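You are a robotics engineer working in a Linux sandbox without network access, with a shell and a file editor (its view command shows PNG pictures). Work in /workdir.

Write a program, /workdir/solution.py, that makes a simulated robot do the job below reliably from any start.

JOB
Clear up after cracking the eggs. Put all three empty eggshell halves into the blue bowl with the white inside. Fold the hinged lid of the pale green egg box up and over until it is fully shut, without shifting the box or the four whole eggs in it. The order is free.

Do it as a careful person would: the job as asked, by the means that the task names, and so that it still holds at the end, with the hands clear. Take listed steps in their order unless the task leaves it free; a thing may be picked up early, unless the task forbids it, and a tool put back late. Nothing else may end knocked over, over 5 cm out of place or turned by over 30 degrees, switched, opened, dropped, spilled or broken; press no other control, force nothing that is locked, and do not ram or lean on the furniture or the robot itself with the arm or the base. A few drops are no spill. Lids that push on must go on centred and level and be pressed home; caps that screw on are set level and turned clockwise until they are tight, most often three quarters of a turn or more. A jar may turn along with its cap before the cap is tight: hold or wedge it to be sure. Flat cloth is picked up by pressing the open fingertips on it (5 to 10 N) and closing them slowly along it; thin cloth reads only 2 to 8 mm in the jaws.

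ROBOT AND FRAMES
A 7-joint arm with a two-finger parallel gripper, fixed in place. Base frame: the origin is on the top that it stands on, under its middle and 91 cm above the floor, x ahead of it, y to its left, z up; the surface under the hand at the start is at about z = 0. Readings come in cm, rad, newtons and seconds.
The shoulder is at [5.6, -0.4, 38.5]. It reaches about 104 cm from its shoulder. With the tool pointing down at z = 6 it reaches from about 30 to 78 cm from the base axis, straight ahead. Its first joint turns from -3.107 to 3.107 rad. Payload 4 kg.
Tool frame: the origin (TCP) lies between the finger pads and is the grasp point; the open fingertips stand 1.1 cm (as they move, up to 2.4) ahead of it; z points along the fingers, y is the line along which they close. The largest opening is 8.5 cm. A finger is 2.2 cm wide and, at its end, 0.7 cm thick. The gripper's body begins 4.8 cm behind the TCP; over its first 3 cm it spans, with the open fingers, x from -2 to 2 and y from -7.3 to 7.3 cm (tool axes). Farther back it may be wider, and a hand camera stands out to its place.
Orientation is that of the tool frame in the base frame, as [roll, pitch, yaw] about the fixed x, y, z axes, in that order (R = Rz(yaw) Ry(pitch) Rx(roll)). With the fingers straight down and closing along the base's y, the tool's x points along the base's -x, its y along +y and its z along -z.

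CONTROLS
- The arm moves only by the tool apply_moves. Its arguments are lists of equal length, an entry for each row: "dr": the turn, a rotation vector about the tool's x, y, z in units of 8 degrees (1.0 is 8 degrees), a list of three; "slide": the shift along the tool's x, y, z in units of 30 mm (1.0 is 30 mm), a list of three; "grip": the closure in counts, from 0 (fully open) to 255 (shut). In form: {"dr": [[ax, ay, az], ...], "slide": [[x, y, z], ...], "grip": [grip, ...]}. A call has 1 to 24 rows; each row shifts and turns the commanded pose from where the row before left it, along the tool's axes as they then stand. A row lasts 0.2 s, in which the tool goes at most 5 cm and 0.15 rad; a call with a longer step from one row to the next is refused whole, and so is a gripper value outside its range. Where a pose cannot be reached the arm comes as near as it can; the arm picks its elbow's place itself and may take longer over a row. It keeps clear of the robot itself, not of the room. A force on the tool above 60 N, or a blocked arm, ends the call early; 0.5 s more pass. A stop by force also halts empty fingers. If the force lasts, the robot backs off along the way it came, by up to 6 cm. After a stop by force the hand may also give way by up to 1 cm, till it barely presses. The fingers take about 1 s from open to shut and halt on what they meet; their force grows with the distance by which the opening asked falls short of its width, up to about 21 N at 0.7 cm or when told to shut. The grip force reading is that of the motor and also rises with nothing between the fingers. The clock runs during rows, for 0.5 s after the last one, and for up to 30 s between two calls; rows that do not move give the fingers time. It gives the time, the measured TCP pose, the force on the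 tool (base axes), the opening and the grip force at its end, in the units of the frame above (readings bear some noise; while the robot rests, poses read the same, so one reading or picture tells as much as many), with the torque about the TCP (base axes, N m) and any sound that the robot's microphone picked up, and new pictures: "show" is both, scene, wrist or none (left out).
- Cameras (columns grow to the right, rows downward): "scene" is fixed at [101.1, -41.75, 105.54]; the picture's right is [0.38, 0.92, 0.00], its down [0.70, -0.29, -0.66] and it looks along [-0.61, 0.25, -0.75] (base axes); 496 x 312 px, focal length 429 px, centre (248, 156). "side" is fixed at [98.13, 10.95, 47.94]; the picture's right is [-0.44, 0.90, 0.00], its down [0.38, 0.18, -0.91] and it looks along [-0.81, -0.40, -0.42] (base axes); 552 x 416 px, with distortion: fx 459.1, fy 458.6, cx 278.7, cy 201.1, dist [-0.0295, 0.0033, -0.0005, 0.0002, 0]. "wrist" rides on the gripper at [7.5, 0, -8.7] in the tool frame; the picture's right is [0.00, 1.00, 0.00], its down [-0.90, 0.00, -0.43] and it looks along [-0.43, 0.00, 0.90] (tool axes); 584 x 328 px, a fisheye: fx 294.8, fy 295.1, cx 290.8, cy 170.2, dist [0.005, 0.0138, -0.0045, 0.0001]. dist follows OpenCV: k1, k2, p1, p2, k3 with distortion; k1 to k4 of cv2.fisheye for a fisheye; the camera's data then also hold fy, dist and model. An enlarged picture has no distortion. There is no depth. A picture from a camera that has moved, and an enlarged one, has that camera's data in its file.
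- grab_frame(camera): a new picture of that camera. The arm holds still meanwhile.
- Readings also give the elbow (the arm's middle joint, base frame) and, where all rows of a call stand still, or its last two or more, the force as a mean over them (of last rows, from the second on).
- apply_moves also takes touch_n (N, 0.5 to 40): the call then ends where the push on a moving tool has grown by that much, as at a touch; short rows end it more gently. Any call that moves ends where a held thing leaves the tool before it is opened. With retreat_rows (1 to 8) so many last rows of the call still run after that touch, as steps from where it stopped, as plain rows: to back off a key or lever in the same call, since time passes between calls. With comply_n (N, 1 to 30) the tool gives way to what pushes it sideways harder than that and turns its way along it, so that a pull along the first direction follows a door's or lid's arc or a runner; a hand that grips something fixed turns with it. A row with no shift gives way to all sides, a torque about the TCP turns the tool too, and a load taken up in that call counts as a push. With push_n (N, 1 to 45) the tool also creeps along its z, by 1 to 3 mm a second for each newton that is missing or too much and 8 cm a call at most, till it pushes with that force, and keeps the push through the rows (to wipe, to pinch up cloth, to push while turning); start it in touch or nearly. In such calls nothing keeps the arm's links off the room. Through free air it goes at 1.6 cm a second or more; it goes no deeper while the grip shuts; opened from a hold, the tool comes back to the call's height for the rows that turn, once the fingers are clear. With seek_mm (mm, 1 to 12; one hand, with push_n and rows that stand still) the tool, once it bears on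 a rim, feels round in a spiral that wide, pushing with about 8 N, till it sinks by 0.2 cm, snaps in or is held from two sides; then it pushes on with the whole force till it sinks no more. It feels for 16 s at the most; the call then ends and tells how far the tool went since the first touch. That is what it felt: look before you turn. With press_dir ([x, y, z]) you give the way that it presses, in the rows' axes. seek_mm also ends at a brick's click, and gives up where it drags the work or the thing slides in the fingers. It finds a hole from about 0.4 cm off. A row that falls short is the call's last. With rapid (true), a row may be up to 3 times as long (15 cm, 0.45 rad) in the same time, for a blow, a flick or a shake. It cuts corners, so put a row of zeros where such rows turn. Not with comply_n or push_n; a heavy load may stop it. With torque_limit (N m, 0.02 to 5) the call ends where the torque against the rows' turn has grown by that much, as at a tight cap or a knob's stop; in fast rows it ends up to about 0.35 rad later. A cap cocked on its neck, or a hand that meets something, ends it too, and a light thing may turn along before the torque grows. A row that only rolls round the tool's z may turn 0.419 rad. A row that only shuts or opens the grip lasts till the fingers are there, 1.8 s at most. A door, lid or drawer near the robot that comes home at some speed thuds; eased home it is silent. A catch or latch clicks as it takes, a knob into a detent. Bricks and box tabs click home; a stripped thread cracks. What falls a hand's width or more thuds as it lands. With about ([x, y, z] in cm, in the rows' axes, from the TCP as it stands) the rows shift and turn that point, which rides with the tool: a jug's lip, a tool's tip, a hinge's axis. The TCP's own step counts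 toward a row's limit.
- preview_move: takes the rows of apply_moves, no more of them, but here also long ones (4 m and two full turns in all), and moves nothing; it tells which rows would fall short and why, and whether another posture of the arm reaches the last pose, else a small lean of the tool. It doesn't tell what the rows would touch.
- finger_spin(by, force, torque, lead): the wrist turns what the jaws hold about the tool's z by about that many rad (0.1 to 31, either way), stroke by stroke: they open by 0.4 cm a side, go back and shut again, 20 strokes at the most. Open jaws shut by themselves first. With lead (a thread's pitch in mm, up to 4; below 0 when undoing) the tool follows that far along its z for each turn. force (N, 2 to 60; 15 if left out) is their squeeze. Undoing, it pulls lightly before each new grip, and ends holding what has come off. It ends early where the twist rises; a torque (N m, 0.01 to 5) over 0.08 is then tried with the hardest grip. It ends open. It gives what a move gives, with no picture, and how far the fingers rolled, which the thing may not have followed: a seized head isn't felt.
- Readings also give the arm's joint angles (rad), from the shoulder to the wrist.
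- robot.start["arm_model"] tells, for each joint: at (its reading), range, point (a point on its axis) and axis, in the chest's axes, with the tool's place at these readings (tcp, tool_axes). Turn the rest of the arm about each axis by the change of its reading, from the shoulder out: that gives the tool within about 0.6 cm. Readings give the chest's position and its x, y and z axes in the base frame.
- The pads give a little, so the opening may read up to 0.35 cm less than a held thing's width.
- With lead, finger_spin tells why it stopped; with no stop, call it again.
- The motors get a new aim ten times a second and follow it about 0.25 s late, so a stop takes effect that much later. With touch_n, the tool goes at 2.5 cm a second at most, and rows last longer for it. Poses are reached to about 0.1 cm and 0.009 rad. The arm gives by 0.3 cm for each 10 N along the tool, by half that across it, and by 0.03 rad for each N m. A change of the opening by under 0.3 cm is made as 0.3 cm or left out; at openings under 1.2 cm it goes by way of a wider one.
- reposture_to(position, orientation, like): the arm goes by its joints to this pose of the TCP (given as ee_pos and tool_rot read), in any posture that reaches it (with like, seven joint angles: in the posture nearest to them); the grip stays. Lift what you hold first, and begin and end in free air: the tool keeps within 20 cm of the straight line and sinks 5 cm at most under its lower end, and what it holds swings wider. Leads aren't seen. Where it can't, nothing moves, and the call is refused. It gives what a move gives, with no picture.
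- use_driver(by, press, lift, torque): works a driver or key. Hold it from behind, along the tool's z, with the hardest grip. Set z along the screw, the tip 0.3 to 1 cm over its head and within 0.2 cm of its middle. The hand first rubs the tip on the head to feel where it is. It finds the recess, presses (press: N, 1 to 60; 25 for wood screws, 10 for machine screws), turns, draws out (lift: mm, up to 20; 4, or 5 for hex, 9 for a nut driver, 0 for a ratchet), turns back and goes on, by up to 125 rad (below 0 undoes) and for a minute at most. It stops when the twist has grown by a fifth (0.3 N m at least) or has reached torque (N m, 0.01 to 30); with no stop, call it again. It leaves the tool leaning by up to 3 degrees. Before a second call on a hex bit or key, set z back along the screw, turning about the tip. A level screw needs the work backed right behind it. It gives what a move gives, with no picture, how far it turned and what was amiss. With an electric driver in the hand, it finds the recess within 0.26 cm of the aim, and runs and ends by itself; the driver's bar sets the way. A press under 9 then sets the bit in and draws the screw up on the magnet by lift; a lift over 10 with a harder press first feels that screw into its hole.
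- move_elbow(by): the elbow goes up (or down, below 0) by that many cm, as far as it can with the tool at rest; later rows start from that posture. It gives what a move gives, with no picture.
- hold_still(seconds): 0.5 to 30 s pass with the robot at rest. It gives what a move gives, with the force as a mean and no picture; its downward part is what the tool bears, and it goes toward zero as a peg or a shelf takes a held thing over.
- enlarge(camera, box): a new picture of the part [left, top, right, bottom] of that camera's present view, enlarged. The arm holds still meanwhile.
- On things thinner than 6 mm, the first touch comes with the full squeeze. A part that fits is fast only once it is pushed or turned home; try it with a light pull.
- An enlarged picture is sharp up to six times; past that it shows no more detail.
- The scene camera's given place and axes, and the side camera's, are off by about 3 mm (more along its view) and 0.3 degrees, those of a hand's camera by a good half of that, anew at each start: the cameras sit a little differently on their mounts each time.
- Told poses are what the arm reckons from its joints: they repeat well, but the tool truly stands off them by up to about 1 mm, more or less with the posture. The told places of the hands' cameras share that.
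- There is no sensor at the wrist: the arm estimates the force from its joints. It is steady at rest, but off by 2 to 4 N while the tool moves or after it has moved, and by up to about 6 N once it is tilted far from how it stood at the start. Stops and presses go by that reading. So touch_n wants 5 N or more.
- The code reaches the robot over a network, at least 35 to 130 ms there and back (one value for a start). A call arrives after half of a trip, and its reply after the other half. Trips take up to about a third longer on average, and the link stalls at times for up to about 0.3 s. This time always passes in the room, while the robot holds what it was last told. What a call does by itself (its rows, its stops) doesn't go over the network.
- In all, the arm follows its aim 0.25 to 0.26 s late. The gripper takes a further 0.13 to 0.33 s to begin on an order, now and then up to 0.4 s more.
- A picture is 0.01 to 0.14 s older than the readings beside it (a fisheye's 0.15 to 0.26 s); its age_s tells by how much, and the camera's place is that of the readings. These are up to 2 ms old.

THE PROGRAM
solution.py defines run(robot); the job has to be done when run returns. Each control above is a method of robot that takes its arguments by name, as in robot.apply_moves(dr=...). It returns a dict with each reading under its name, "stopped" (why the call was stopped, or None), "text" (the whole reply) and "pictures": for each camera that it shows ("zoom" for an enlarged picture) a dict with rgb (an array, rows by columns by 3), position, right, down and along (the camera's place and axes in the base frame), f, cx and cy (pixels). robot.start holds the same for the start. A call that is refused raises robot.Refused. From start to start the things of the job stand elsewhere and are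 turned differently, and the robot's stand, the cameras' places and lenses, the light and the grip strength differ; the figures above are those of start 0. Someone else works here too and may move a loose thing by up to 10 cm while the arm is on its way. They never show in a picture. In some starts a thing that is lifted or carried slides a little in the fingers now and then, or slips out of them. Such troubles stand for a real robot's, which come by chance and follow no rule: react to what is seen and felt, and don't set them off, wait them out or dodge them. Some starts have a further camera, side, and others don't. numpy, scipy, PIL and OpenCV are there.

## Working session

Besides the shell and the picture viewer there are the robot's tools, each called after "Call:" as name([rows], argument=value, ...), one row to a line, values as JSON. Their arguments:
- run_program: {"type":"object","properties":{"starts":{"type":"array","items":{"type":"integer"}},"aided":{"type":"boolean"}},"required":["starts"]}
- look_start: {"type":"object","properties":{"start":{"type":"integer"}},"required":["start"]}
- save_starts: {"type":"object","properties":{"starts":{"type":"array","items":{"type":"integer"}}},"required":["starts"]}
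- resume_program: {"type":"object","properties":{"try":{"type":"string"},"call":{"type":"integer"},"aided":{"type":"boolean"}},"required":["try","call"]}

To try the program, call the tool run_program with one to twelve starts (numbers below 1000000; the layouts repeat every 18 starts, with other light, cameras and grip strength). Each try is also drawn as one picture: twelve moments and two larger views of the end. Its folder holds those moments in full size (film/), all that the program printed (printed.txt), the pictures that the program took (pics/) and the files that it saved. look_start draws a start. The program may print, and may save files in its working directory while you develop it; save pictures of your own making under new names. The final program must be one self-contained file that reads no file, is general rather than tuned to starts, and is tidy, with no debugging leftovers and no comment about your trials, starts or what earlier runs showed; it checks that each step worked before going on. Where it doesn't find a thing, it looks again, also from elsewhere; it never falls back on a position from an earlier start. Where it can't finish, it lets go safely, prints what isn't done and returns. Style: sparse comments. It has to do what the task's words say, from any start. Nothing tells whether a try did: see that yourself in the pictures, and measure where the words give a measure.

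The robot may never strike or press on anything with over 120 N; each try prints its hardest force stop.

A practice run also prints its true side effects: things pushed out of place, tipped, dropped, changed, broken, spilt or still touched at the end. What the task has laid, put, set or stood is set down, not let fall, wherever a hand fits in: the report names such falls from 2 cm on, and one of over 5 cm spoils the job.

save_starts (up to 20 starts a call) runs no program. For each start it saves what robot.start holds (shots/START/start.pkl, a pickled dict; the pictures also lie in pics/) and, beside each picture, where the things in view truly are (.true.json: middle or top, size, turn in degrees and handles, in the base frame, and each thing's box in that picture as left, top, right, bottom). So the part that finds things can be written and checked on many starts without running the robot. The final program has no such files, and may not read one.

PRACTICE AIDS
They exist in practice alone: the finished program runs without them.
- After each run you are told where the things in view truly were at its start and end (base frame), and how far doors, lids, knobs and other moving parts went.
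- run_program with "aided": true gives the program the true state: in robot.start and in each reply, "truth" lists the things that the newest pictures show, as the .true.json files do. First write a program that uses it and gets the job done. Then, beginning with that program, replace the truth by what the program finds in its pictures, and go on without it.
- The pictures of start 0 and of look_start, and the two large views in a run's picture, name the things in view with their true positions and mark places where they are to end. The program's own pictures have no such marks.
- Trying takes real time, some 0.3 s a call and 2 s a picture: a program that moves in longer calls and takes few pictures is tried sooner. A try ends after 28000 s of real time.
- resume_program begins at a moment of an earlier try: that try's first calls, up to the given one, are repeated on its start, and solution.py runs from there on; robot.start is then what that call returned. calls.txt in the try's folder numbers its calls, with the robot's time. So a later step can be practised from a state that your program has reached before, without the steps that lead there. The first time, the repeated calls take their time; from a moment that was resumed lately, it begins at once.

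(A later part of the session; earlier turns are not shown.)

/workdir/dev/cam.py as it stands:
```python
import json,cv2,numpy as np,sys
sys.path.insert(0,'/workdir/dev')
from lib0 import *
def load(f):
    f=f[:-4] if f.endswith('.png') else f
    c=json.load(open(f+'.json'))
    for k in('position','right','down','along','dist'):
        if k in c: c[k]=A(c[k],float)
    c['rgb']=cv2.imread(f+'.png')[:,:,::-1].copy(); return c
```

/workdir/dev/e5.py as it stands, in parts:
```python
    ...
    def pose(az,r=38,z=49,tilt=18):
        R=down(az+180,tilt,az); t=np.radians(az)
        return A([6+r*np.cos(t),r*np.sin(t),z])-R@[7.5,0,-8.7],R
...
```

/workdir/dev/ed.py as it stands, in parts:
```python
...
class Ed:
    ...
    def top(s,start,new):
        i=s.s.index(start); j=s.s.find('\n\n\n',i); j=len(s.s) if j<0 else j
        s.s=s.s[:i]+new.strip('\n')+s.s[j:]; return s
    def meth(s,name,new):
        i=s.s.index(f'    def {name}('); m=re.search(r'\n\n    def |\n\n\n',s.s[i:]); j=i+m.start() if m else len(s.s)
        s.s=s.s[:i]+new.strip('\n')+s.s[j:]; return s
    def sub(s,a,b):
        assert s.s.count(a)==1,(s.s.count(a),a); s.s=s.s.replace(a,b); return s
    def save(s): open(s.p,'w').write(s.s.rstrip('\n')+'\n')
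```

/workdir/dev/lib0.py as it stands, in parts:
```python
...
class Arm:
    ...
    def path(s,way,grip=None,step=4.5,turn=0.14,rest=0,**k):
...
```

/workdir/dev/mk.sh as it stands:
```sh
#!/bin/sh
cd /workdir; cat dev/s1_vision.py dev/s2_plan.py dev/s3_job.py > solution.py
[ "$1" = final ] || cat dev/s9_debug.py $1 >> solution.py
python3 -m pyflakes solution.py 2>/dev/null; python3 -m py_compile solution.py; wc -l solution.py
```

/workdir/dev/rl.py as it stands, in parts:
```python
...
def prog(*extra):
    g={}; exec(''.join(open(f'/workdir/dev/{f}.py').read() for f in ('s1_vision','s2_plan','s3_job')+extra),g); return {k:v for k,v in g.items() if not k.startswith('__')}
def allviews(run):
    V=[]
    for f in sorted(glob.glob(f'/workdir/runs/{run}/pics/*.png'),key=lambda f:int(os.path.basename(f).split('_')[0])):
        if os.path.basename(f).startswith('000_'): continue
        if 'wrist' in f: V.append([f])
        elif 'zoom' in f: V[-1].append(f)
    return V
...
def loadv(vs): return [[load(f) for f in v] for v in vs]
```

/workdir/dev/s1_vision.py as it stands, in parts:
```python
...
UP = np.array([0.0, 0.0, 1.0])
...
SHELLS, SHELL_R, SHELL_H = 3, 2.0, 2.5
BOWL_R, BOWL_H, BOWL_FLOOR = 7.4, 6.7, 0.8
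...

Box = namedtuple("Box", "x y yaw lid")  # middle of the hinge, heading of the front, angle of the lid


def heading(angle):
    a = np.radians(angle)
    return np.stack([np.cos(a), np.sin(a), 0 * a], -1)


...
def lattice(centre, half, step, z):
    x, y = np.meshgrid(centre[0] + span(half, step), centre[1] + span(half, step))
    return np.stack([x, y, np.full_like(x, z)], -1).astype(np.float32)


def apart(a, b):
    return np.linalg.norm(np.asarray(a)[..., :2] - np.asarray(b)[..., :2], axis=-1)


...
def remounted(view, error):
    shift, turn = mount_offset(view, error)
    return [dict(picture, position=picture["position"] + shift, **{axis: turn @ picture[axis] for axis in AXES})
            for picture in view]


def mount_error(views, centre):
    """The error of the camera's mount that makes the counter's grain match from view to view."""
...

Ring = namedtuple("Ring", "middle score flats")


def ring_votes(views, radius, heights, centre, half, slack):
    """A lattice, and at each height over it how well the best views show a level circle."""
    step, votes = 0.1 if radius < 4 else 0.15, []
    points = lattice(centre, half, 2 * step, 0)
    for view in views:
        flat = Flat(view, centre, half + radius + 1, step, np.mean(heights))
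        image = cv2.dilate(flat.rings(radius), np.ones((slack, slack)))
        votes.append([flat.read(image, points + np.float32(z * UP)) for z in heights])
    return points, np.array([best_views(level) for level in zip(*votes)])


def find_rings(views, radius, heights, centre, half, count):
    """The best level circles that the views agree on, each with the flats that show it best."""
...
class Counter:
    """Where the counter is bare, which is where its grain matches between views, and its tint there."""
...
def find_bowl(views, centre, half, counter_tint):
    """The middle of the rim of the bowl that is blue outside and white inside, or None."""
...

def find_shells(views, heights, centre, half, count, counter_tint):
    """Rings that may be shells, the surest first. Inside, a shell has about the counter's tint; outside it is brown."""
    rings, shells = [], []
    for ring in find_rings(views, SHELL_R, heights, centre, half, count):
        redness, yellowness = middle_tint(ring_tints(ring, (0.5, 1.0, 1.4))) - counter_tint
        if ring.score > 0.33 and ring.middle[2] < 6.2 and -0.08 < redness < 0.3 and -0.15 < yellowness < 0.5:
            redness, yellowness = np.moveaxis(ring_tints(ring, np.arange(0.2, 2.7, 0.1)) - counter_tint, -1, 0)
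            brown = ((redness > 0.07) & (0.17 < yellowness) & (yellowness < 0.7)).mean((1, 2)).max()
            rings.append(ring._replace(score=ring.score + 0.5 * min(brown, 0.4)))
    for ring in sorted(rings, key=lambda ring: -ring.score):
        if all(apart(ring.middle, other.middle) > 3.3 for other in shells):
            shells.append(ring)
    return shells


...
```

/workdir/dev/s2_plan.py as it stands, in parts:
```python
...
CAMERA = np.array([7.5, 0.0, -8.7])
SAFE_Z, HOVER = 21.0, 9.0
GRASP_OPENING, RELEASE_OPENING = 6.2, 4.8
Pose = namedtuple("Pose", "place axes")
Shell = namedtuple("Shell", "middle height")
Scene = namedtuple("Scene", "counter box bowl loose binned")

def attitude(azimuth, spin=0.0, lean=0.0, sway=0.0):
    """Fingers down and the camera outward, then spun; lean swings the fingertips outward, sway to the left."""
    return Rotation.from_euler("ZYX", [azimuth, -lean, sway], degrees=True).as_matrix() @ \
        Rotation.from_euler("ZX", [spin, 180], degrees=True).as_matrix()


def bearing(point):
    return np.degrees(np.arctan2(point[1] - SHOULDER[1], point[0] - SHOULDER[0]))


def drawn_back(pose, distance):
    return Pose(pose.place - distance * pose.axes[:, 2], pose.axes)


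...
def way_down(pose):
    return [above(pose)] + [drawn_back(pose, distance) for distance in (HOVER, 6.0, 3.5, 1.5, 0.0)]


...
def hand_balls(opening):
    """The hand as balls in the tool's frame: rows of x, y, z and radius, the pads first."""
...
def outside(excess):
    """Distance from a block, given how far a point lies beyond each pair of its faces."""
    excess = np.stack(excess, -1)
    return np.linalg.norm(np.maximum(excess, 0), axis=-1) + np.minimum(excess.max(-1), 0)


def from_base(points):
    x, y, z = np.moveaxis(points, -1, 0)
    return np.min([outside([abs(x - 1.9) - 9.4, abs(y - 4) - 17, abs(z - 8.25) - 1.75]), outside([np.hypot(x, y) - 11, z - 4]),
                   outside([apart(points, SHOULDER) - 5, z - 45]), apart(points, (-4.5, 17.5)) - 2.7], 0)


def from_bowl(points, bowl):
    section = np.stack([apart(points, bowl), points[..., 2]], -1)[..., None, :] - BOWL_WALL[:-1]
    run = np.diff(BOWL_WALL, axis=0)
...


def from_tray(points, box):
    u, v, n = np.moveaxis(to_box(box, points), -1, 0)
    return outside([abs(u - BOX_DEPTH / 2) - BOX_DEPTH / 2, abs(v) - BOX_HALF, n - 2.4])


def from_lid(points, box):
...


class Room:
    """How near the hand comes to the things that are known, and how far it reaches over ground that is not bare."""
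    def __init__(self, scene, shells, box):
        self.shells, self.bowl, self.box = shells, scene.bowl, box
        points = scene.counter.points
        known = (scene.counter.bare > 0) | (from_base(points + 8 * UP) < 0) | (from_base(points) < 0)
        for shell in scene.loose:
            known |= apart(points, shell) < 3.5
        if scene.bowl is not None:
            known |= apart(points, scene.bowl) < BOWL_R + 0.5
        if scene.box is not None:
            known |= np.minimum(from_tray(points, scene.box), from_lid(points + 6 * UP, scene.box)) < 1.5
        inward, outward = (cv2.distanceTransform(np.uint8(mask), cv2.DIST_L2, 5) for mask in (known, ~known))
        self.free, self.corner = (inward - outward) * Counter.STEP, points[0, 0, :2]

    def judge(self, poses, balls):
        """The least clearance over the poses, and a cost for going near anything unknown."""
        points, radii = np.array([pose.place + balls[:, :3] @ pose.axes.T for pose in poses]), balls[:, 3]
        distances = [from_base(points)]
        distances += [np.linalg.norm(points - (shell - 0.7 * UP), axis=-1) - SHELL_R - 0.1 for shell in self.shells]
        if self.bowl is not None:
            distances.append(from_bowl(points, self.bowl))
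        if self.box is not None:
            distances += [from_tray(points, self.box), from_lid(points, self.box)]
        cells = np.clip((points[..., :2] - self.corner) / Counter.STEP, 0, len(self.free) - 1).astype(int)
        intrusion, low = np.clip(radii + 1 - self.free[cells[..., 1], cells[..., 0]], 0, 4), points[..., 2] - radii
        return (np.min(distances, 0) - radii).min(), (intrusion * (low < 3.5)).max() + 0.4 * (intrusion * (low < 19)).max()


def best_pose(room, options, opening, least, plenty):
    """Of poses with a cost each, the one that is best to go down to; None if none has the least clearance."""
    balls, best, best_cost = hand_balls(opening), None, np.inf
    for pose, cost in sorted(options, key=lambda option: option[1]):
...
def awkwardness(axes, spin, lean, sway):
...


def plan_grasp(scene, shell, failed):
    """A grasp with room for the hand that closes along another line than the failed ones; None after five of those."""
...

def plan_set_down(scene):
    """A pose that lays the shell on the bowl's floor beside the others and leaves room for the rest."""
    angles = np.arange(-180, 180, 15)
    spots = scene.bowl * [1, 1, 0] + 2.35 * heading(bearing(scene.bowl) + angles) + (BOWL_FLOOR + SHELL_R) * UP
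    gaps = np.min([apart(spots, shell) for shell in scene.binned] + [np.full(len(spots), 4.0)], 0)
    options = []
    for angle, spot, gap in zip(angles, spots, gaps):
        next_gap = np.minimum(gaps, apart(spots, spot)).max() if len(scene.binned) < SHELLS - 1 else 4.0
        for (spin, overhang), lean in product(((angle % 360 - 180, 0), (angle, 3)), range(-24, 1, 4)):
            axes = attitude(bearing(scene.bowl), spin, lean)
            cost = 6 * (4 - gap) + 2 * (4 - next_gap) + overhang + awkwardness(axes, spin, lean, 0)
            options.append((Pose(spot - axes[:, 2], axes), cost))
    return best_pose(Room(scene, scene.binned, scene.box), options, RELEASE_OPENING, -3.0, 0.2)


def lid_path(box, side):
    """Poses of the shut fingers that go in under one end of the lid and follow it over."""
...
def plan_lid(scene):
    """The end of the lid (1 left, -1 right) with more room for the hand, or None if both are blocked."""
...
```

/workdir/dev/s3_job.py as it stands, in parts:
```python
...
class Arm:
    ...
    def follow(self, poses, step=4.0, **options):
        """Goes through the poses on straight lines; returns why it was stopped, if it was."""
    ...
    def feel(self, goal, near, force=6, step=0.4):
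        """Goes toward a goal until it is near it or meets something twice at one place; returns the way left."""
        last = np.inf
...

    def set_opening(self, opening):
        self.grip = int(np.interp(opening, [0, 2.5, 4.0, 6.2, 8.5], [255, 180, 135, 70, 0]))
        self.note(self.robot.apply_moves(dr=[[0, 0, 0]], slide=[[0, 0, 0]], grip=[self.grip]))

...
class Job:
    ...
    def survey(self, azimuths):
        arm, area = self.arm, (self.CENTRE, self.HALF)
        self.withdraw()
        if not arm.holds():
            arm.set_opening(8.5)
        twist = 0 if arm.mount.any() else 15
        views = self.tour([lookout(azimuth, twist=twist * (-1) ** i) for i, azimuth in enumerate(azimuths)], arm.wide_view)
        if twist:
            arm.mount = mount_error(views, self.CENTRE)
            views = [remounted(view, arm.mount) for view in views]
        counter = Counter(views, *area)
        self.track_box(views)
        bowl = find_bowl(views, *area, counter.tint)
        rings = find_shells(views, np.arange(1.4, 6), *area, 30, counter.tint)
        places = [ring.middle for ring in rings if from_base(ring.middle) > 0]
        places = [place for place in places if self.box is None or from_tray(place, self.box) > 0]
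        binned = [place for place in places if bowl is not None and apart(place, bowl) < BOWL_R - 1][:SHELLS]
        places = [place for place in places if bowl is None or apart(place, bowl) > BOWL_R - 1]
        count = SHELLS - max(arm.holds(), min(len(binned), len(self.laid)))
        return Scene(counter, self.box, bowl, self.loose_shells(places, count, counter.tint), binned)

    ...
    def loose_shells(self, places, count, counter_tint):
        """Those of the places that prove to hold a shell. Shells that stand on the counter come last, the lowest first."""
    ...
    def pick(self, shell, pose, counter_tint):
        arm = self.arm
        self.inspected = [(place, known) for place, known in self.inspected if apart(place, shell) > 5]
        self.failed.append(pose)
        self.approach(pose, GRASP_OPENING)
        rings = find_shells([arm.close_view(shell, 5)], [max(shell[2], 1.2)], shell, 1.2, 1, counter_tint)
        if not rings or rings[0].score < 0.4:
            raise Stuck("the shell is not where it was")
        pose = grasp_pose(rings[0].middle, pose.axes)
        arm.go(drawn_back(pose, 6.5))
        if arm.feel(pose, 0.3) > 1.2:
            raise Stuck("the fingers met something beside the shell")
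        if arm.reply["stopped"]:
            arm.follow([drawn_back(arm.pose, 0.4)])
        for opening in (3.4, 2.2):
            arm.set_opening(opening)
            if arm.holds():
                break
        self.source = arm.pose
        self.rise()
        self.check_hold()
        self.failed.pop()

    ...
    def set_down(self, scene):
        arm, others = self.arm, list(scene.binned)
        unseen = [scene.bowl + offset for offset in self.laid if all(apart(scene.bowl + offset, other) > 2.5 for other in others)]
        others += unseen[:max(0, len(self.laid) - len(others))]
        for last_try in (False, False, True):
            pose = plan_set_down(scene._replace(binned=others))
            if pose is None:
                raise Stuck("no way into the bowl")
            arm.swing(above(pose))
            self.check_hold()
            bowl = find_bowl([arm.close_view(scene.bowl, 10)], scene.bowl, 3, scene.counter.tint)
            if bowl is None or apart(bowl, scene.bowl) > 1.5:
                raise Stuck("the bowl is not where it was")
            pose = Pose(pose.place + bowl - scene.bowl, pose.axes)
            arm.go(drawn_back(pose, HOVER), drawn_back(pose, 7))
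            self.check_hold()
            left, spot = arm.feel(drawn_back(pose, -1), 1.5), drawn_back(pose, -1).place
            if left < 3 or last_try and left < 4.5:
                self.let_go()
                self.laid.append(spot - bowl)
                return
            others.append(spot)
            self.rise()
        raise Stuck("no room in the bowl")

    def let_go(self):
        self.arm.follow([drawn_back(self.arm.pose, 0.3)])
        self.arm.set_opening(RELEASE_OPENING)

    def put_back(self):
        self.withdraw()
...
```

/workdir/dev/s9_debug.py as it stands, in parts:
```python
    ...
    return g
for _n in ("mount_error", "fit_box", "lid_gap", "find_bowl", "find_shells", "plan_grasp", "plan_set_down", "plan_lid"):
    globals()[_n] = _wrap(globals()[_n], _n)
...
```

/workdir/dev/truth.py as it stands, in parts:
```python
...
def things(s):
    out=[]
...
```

View /workdir/dev/v.png

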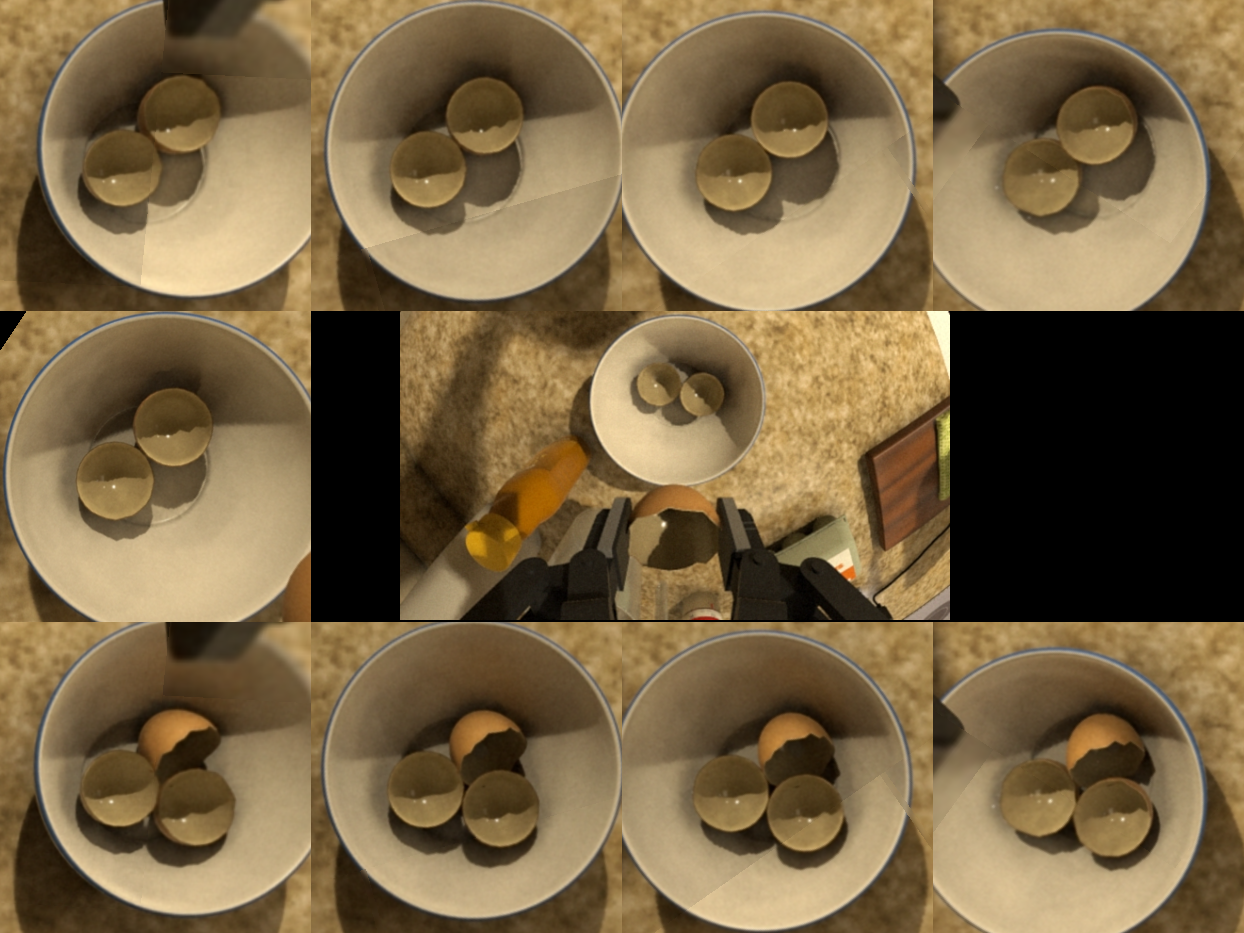

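```bash
cd /workdir/dev
cat > t24.py <<'EOF'
from rl import *
globals().update(prog())
run=sys.argv[1]
V=allviews(run); W=[v for v in V if len(v)==4]; S=[W[i:i+8] for i in range(0,len(W),8)]
e=mount_error(loadv(S[0]),(24,-18))
X=[remounted(v,e) for v in loadv(S[-2])]
c=Counter(X,(24,-18),46); bowl=find_bowl(X,(24,-18),46,c.tint)
R=find_shells(X,np.arange(1.4,6),(24,-18),46,30,c.tint)
b=[r.middle for r in R if apart(r.middle,bowl)<6.4]; print(bowl,b)
sc=Scene(c,Box(45.75,-29,0,0),bowl,[],b)
p=plan_set_down(sc); print(p.place,p.axes, 'spot',drawn_back(p,-1).place-bowl)
balls=hand_balls(RELEASE_OPENING)
for d in (6,3.5,2.5,1.5,0.7,0,-1):
    q=drawn_back(p,d); pts=q.place+balls[:,:3]@q.axes.T
    print(d,[round(float((np.linalg.norm(pts-(s-.7*UP),axis=-1)-2.1-balls[:,3]).min()),2) for s in b], round(float((from_bowl(pts,bowl)-balls[:,3]).min()),2))
z=[v for v in V if len(v)==2][-1]; Z=[remounted(loadv([z])[0],e)]
print(find_bowl(Z,bowl,3,c.tint), [(r.middle,r.score) for r in find_rings(Z,2.0,[3.6],bowl,4,2)])
EOF
python t24.py 026_start7201
for r in ../runs/025_start{2000,3001,4010,6002} ../runs/022_start{36,37}; do echo $r; grep -A9 "plan_set_down" $r/log.txt | grep -v "PIC\|  T \|~\|find_bowl\|repos" | cut -c1-110 | grep "plan_set\| 6 t"; done
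```

```text
[ 21.93 -32.33   6.7 ] [array([ 22.9 , -30.05,   3.84]), array([ 19.85, -32.89,   3.5 ])]
[ 23.88 -33.64   3.8 ] [[-0.83  0.56  0.  ]
 [ 0.56  0.83  0.  ]
 [ 0.    0.   -1.  ]] spot [ 1.95 -1.31 -3.9 ]
6 [2.88, 3.71] 2.94
3.5 [0.74, 1.78] 2.1
2.5 [0.06, 1.2] 1.54
1.5 [-0.35, 0.83] 0.98
0.7 [-0.39, 0.72] 0.43
0 [-0.35, 0.79] -0.08
-1 [-0.37, 0.76] -0.52
[ 21.85 -32.14   6.7 ] [(array([ 19.7, -32.7,   3.6]), np.float32(0.858434)), (array([ 22.77, -29.89,   3.6 ]), np.float32(0.76656026))]
../runs/025_start2000
  = plan_set_down P[ 19.12 -21.45   3.79]z[-0.07  0.12 -0.99]
191 apply 21 6 t 286.3 [19.17, -21.42, 4.29] F [-0.1, 0.7, -1.0] w 3.96 24.2 q [-1.03  0.85  0.    2.36 -0.05 
193 apply 6 6 t 288.6 [19.17, -21.42, 4.27] F [-0.2, 1.0, -2.1] w 3.96 23.5 q [-1.03  0.85  0.    2.36 -0.05  
  = plan_set_down P[ 22.66 -23.18   3.8 ]z[-0.  0. -1.]
263 apply 20 6 t 408.6 [22.68, -23.28, 3.96] F [-2.2, 0.1, -0.8] w 3.91 23.1 q [-0.95  0.85 -0.01  2.39 -0.11 
  = plan_set_down P[ 19.17 -25.35   3.8 ]z[ 0. -0. -1.]
333 apply 20 6 t 526.4 [19.15, -25.5, 4.14] F [-1.6, 0.1, 0.6] w 3.91 22.4 q [-1.09  0.84  0.01  2.39  0.08 -0
../runs/025_start3001
  = plan_set_down P[ 16.09 -24.65   3.79]z[-0.05  0.13 -0.99]
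190 apply 20 6 t 278.4 [16.25, -24.77, 4.27] F [0.8, -0.5, 0.5] w 3.96 24.1 q [-1.19  0.85  0.    2.31 -0.01  
192 apply 6 6 t 280.8 [16.23, -24.71, 4.25] F [0.8, 1.0, 1.4] w 3.96 24.8 q [-1.19  0.85  0.    2.31 -0.01  0.
  = plan_set_down P[ 15.47 -28.62   3.8 ]z[ 0. -0. -1.]
262 apply 21 6 t 407.9 [15.08, -28.72, 4.06] F [0.9, 0.2, 0.5] w 4.0 25.3 q [-1.27  0.84  0.    2.33  0.06 -0.
  = plan_set_down P[ 19.2  -27.04   3.8 ]z[ 0.  0. -1.]
332 apply 20 6 t 525.9 [19.17, -27.42, 4.24] F [0.0, 0.1, 0.9] w 3.96 24.9 q [-1.13  0.84 -0.    2.33 -0.13 -0
../runs/025_start4010
  = plan_set_down P[ 20.77 -22.34   3.79]z[-0.08  0.12 -0.99]
190 apply 20 6 t 272.6 [20.82, -22.2, 4.26] F [-0.4, -1.3, 1.8] w 3.96 20.0 q [-0.98  0.85  0.01  2.32 -0.03  
  = plan_set_down P[ 24.36 -24.03   3.8 ]z[-0.  0. -1.]
260 apply 20 6 t 395.8 [24.4, -23.95, 4.02] F [-0.1, -1.2, 3.2] w 3.96 19.8 q [-0.93  0.85 -0.01  2.34 -0.05 -
  = plan_set_down P[ 20.43 -25.89   3.8 ]z[ 0. -0. -1.]
330 apply 21 6 t 526.8 [20.41, -25.96, 4.13] F [1.8, 0.3, 1.4] w 3.96 19.5 q [-1.06  0.84  0.01  2.36  0.06 -0
../runs/025_start6002
  = plan_set_down P[ 21.57 -21.72   3.79]z[-0.08  0.11 -0.99]
190 apply 20 6 t 302.3 [21.67, -21.72, 4.21] F [0.5, -1.4, 2.1] w 3.92 21.7 q [-0.95  0.85  0.    2.31 -0.04  
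  = plan_set_down P[ 21.83 -25.63   3.8 ]z[ 0. -0. -1.]
260 apply 20 6 t 429.2 [22.07, -25.59, 4.0] F [-1.7, 0.6, 3.7] w 3.97 23.3 q [-1.02  0.85  0.    2.34  0.07 -0
  = plan_set_down P[ 25.2 -23.3   3.8]z[-0.  0. -1.]
330 apply 21 6 t 561.4 [25.24, -23.15, 3.98] F [0.5, 1.1, 1.5] w 3.92 21.6 q [-0.89  0.85 -0.01  2.34 -0.05 -0
../runs/022_start36
  = plan_set_down P[ 18.9  -22.66   3.8 ]z[-0. -0. -1.]
190 apply 20 6 t 214.3 [18.94, -22.77, 4.39] F [1.4, 0.2, 0.7] w 3.92 18.5 q [-1.08  0.85 -0.02  2.46 -0.04 -0
  = plan_set_down P[ 23.01 -22.51   3.8 ]z[-0.  0. -1.]
262 apply 21 6 t 291.7 [22.73, -22.26, 3.76] F [-0.4, -1.0, 1.8] w 3.89 17.4 q [-0.94  0.86 -0.01  2.42 -0.08 
  = plan_set_down P[ 21.12 -26.12   3.8 ]z[ 0.  0. -1.]
332 apply 21 6 t 374.1 [21.36, -25.8, 4.02] F [0.2, 0.3, 3.1] w 3.92 17.1 q [-1.03  0.85  0.01  2.35  0.07 -0.
../runs/022_start37
  = plan_set_down P[ 23.37 -30.29   3.8 ]z[-0.  0. -1.]
190 apply 21 6 t 208.3 [23.15, -30.21, 4.23] F [-0.9, -2.0, 2.5] w 3.95 21.6 q [-1.06  0.84  0.    2.19 -0.03 
  = plan_set_down P[ 19.73 -32.13   3.8 ]z[-0. -0. -1.]
260 apply 20 6 t 284.1 [19.92, -32.08, 3.86] F [-0.1, -1.8, 2.5] w 3.92 21.5 q [-1.16  0.85  0.    2.18  0.01 
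  = plan_set_down P[ 23.15 -34.42   3.8 ]z[-0.03  0.06 -1.  ]
330 apply 20 6 t 358.8 [23.04, -34.33, 4.05] F [-1.0, -2.0, 2.6] w 4.0 25.3 q [-1.1   0.88  0.02  2.   -0.02  
```

```bash
cd /workdir/dev; cat ed.py; cat t3.py
```

```text
import re
class Ed:
    def __init__(s,name): s.p=f'/workdir/dev/{name}.py'; s.s=open(s.p).read()
    def top(s,start,new):
        i=s.s.index(start); j=s.s.find('\n\n\n',i); j=len(s.s) if j<0 else j
        s.s=s.s[:i]+new.strip('\n')+s.s[j:]; return s
    def meth(s,name,new):
        i=s.s.index(f'    def {name}('); m=re.search(r'\n\n    def |\n\n\n',s.s[i:]); j=i+m.start() if m else len(s.s)
        s.s=s.s[:i]+new.strip('\n')+s.s[j:]; return s
    def sub(s,a,b):
        assert s.s.count(a)==1,(s.s.count(a),a); s.s=s.s.replace(a,b); return s
    def save(s): open(s.p,'w').write(s.s.rstrip('\n')+'\n')
import sys,time; sys.path.insert(0,'/workdir/dev')
exec(open('/workdir/dev/s1_vision.py').read()+open('/workdir/dev/s2_plan.py').read())
import truth
np.set_printoptions(precision=2,suppress=True,linewidth=200)
class C: points=lattice((24,-18),48,.2,0); bare=np.ones(points.shape[:2],np.uint8); bare[0,0]=0
b=Box(45.7,-24,0,150); balls=hand_balls(0); print(len(balls))
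P=lid_path(b,1)
for p in way_down(P[0]):
    pts=p.place+balls[:,:3]@p.axes.T; print(p.place,round((from_lid(pts,b)-balls[:,3]).min(),2),round((pts[:,2]-balls[:,3]).min(),2))
for a,p in zip(range(154,0,-8),P):
    pts=p.place+balls[:,:3]@p.axes.T
    for l in range(150,-1,-1):
        d=from_lid(pts,b._replace(lid=l))-balls[:,3]
        if l<a+30 and d.min()>0: break
    if a%16==10 or a<3: print(a,'lid',l,'ball',balls[d.argmin()],'at',to_box(b,pts[d.argmin()],l),'wrist',drawn_back(p,HAND).place,np.array(posture(p)))
for s in range(18):
    T=truth.things(s); L=[t for t in T if t['name']=='egg box lid'][0]; b=Box(*L['pivot'][:2],(np.degrees(np.arctan2(-L['axis'][1],-L['axis'][0]))-90),150)
    sh=[np.array([*t['centre'][:2],t['foot_top_z'][1]-.1]) for t in T if t['name']=='egg shell']; bw=np.array([[*t['centre'][:2],6.7] for t in T if t['name']=='egg bowl'][0])
    sc=Scene(C,b,bw,sh,[]); t=time.time(); o=[]
    side=plan_lid(sc); sc=sc._replace(box=b._replace(lid=0))
    def e(p): a=Rotation.from_matrix(p.axes).as_euler('ZYX',degrees=True); return int((a[0]-bearing(p.place)+180)%360-180),round(-a[1]),round(a[2]%360-180)
    for x in sh:
        p=plan_grasp(sc,x); o.append(None if p is None else (e(p),round(float(Room(sc,[y for y in sh if y is not x],sc.box).judge(way_down(p),hand_balls(6.2))[0]),1)))
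    q=[]
    for i in range(3):
        p=plan_set_down(sc); q.append((e(p),round(float(Room(sc,sc.binned,sc.box).judge(way_down(p),hand_balls(4.8))[0]),1))); sc.binned.append(p.place+p.axes[:,2]+.5*UP)
    print(s,side,o,'|',q,round(time.time()-t,1))
```

```bash
cd /workdir/dev; cat > /tmp/e.py <<'EOF'
import sys; sys.path.insert(0,'/workdir/dev')
from ed import Ed
e=Ed('s1_vision')
e.sub('''
Box = namedtuple("Box", "x y yaw lid")  # middle of the hinge, heading of the front, angle of the lid
''','''POSTS = (1.9, 17.6, (3.7, 2.4)), (5.9, 14.5, (4.5, 6.6))  # bottle and jug: radius and height of the top, widths

Box = namedtuple("Box", "x y yaw lid")  # middle of the hinge, heading of the front, angle of the lid
Post = namedtuple("Post", "top widths")
Ring = namedtuple("Ring", "middle score flats")
''')
e.sub('''Ring = namedtuple("Ring", "middle score flats")


def ring_votes''','''def ring_votes''')
e.sub('''def find_shells(''','''def find_posts(views, centre, half):
    """The tall things that tip easily, by their round tops."""
    return [Post(ring.middle, widths) for radius, height, widths in POSTS
            for ring in find_rings(views, radius, [height], centre, half, 1) if ring.score > 0.42]


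def find_shells(''')
e.save()
e=Ed('s2_plan')
e.sub('SAFE_Z, HOVER = 21.0, 9.0','SAFE_Z, HOVER = 23.0, 9.0')
e.sub('"counter box bowl loose binned"','"counter posts box bowl loose binned"')
e.sub('''def from_tray(''','''def from_post(points, post):
    z = points[..., 2]
    return outside([apart(points, post.top) - np.interp(z, [0, post.top[2]], post.widths), z - post.top[2]])


def from_tray(''')
e.sub('self.shells, self.bowl, self.box = shells, scene.bowl, box','self.shells, self.posts, self.bowl, self.box = shells, scene.posts, scene.bowl, box')
e.meth('judge','''
    def judge(self, poses, balls):
        """The least clearance over the poses, and a cost for going near anything light or unknown."""
        points, radii = np.array([pose.place + balls[:, :3] @ pose.axes.T for pose in poses]), balls[:, 3]
        light = [np.linalg.norm(points - (shell - 0.7 * UP), axis=-1) - SHELL_R - 0.1 for shell in self.shells]
        light += [from_post(points, post) - 0.7 for post in self.posts]
        firm = [from_base(points)]
        if self.bowl is not None:
            firm.append(from_bowl(points, self.bowl))
        if self.box is not None:
            firm += [from_tray(points, self.box), from_lid(points, self.box)]
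        cells = np.clip((points[..., :2] - self.corner) / Counter.STEP, 0, len(self.free) - 1).astype(int)
        intrusion, low = np.clip(radii + 1 - self.free[cells[..., 1], cells[..., 0]], 0, 4), points[..., 2] - radii
        risk = (intrusion * (low < 3.5)).max() + 0.4 * (intrusion * (low < 19)).max()
        risk += sum(10 * max(0, 0.5 - (distance - radii).min()) for distance in light)
        return (np.min(light + firm, 0) - radii).min(), risk
''')
e.top('def plan_set_down','''
def plan_set_down(scene):
    """A pose that lays the shell on one of three evenly spaced spots of the bowl's floor, clear of the others."""
    angles = np.arange(-180, 180, 10)
    spots = scene.bowl * [1, 1, 0] + 2.6 * heading(bearing(scene.bowl) + angles) + (BOWL_FLOOR + 2.4) * UP
    crowding = sum((np.maximum(0, 4.4 - apart(spots, shell)) for shell in scene.binned), np.zeros(len(spots)))
    # On the far side the wrist cannot turn the camera inward, so that it has to overhang the bowl.
    drawbacks = 6 * crowding + 3 * (abs(angles) < 35)
    later = np.sort([np.roll(drawbacks, third * len(angles) // 3) for third in (1, 2)], 0)
    options = []
    for angle, spot, cost in zip(angles, spots, 12 * crowding + later[:max(0, SHELLS - 1 - len(scene.binned))].sum(0)):
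        for (spin, overhang), lean in product(((angle % 360 - 180, 0), (angle, 3)), range(-24, 1, 4)):
            axes = attitude(bearing(scene.bowl), spin, lean)
            options.append((Pose(spot - axes[:, 2], axes), cost + overhang + awkwardness(axes, spin, lean, 0)))
    return best_pose(Room(scene, scene.binned, scene.box), options, RELEASE_OPENING, -3.0, 0.2)
''')
e.save()
e=Ed('s3_job')
e.sub('''        return Scene(counter, self.box, bowl, self.loose_shells(places, count, counter.tint), binned)''',
'''        return Scene(counter, find_posts(views, *area), self.box, bowl, self.loose_shells(places, count, counter.tint), binned)''')
e.sub('''            left, spot = arm.feel(drawn_back(pose, -1), 1.5), drawn_back(pose, -1).place
            if left < 3 or last_try and left < 4.5:''','''            left, spot = arm.feel(pose, 0.6), drawn_back(pose, -1).place
            if left < 1.6 or last_try and left < 3:''')
e.meth('let_go','''
    def let_go(self):
        self.arm.ease_off()
        self.arm.set_opening(RELEASE_OPENING)
''')
e.sub('''        if arm.reply["stopped"]:
            arm.follow([drawn_back(arm.pose, 0.4)])
''','''        arm.ease_off()
''')
e.sub('''    def set_opening(self''','''    def ease_off(self):
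        if self.reply["stopped"]:
            self.follow([drawn_back(self.pose, 0.3)])

    def set_opening(self''')
e.save()
EOF
python /tmp/e.py; sed -i 's/"find_bowl", /"find_bowl", "find_posts", /' s9_debug.py
cat > t3.py <<'EOF'
from rl import *
import truth,time
globals().update(prog())
class C: points=lattice((24,-18),48,.2,0); bare=np.ones(points.shape[:2],np.uint8); bare[0,0]=0
for s in range(18):
    T=truth.things(s)+truth.things(s+18); T0=truth.things(s)
    L=[t for t in T0 if t['name']=='egg box lid'][0]; b=Box(*L['pivot'][:2],(np.degrees(np.arctan2(-L['axis'][1],-L['axis'][0]))-90),150)
    sh=[np.array([*t['centre'][:2],t['foot_top_z'][1]-.1]) for t in T0 if t['name']=='egg shell']; bw=np.array([[*t['centre'][:2],6.7] for t in T0 if t['name']=='egg bowl'][0])
    posts=[Post(np.array([*t['centre'][:2],p[1]]),p[2]) for n,p in zip(('cane syrup bottle','measuring jug'),POSTS) for t in T0 if t['name']==n]
    sc=Scene(C,posts,b,bw,sh,[]); t=time.time(); o=[]
    side=plan_lid(sc); sc=sc._replace(box=b._replace(lid=0))
    def e(p): a=Rotation.from_matrix(p.axes).as_euler('ZYX',degrees=True); return int((a[0]-bearing(p.place)+180)%360-180),round(-a[1]),round(a[2]%360-180)
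    for x in sh:
        p=plan_grasp(sc,x,[]); o.append(None if p is None else round(float(Room(sc,[y for y in sh if y is not x],sc.box).judge(way_down(p),hand_balls(6.2))[0]),1))
    q=[]; B=hand_balls(4.8)
    for i in range(3):
        p=plan_set_down(sc); pts=np.array([w.place+B[:,:3]@w.axes.T for w in way_down(p)])
        f=lambda d: round(float((d-B[:,3]).min()),1)
        q.append((e(p),f(from_bowl(pts,bw)),[f(np.linalg.norm(pts-(x-.7*UP),axis=-1)-2.1) for x in sc.binned],[f(from_post(pts,x)) for x in posts]))
        c=p.place+p.axes[:,2]; sc.binned.append(bw*[1,1,0]+(c-bw)*[.94,.94,0]+3.6*UP)
    print(s,side,o,'|',*q,round(time.time()-t,1))
EOF
python t3.py
```

```text
0 1 [7.6, 1.0, 4.6] | ((0, 0, 0), 0.1, [], [9.7, 11.0]) ((124, 0, 0), 0.1, [0.7], [8.2, 10.7]) ((-124, 0, 0), 0.1, [0.7, 0.7], [9.1, 10.7]) 2.2
1 1 [6.3, 2.3, 1.7] | ((0, 0, 0), 0.1, [], [6.1, 7.5]) ((-123, 0, 0), 0.1, [0.7], [5.5, 7.3]) ((123, 0, 0), 0.1, [0.7, 0.7], [5.0, 7.2]) 2.1
2 1 [4.3, 6.7, 7.9] | ((0, -4, 0), 0.1, [], []) ((-124, 0, 0), 0.1, [0.7], []) ((124, 0, 0), 0.1, [0.7, 0.7], []) 2.1
3 1 [6.4, 2.9, 2.4] | ((0, -4, 0), 0.1, [], []) ((124, 0, 0), 0.1, [0.7], []) ((-124, 0, 0), 0.1, [0.7, 0.7], []) 2.2
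4 1 [9.2, 3.5, 4.8] | ((0, 0, 0), 0.1, [], []) ((-123, 0, 0), 0.1, [0.7], []) ((123, 0, 0), 0.1, [0.7, 0.7], []) 2.1
5 1 [8.6, 1.8, 3.4] | ((0, -4, 0), 0.1, [], [8.2, 10.8]) ((124, 0, 0), 0.1, [0.7], [8.6, 11.3]) ((-124, 0, 0), 0.1, [0.7, 0.7], [8.3, 11.4]) 2.0
6 1 [3.9, 2.8, 3.2] | ((0, -4, 0), 0.1, [], [6.4, 12.6]) ((-124, 0, 0), 0.1, [0.7], [6.8, 12.6]) ((124, 0, 0), 0.1, [0.7, 0.7], [6.8, 13.0]) 2.0
7 1 [3.5, 1.9, 5.7] | ((0, 0, 0), 0.1, [], [10.1, 9.7]) ((-123, 0, 0), 0.1, [0.7], [9.8, 9.4]) ((123, 0, 0), 0.1, [0.7, 0.7], [7.6, 9.6]) 2.1
8 1 [7.8, 3.1, 2.1] | ((0, 0, 0), 0.1, [], []) ((-124, 0, 0), 0.1, [0.7], []) ((124, 0, 0), 0.1, [0.7, 0.7], []) 2.0
9 None [7.8, 1.8, 1.5] | ((0, -8, 0), 0.1, [], [11.5, 15.1]) ((124, 0, 0), 0.1, [0.7], [13.1, 16.5]) ((-124, 0, 0), 0.1, [0.7, 0.7], [12.9, 16.7]) 2.0
10 1 [10.0, 4.0, 1.7] | ((0, 0, 0), 0.1, [], [6.1, 7.5]) ((-123, 0, 0), 0.1, [0.7], [5.5, 7.3]) ((123, 0, 0), 0.1, [0.7, 0.7], [5.0, 7.2]) 2.2
11 1 [3.4, 2.2, 6.7] | ((0, 0, 0), 0.1, [], []) ((124, 0, 0), 0.1, [0.7], []) ((-124, 0, 0), 0.1, [0.7, 0.7], []) 2.2
12 1 [5.3, 3.5, 4.6] | ((0, -8, 0), 0.1, [], []) ((125, 0, 0), 0.1, [0.7], []) ((-125, 0, 0), 0.1, [0.7, 0.7], []) 2.1
13 1 [3.7, 1.9, 5.9] | ((0, 0, 0), 0.1, [], [10.6, 12.1]) ((124, 0, 0), 0.1, [0.7], [10.5, 11.7]) ((-124, 0, 0), 0.1, [0.7, 0.7], [10.1, 11.8]) 2.1
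14 1 [4.1, 3.6, 1.5] | ((0, 0, 0), 0.1, [], []) ((124, 0, 0), 0.1, [0.7], []) ((-124, 0, 0), 0.1, [0.7, 0.7], []) 2.1
15 None [6.7, 1.4, 5.0] | ((0, 0, 0), 0.1, [], []) ((123, 0, 0), 0.1, [0.7], []) ((-123, 0, 0), 0.1, [0.7, 0.7], []) 2.0
16 1 [3.4, 2.8, 7.5] | ((0, 0, 0), 0.1, [], [10.6, 8.1]) ((123, 0, 0), 0.1, [0.7], [7.4, 8.2]) ((-123, 0, 0), 0.1, [0.7, 0.7], [10.5, 7.8]) 2.0
17 None [8.2, 4.6, 5.9] | ((0, -4, 0), 0.1, [], []) ((-124, 0, 0), 0.1, [0.7], []) ((124, 0, 0), 0.1, [0.7, 0.7], []) 1.9
```

```bash
cd /workdir; dev/mk.sh
```

```text
953 solution.py
```

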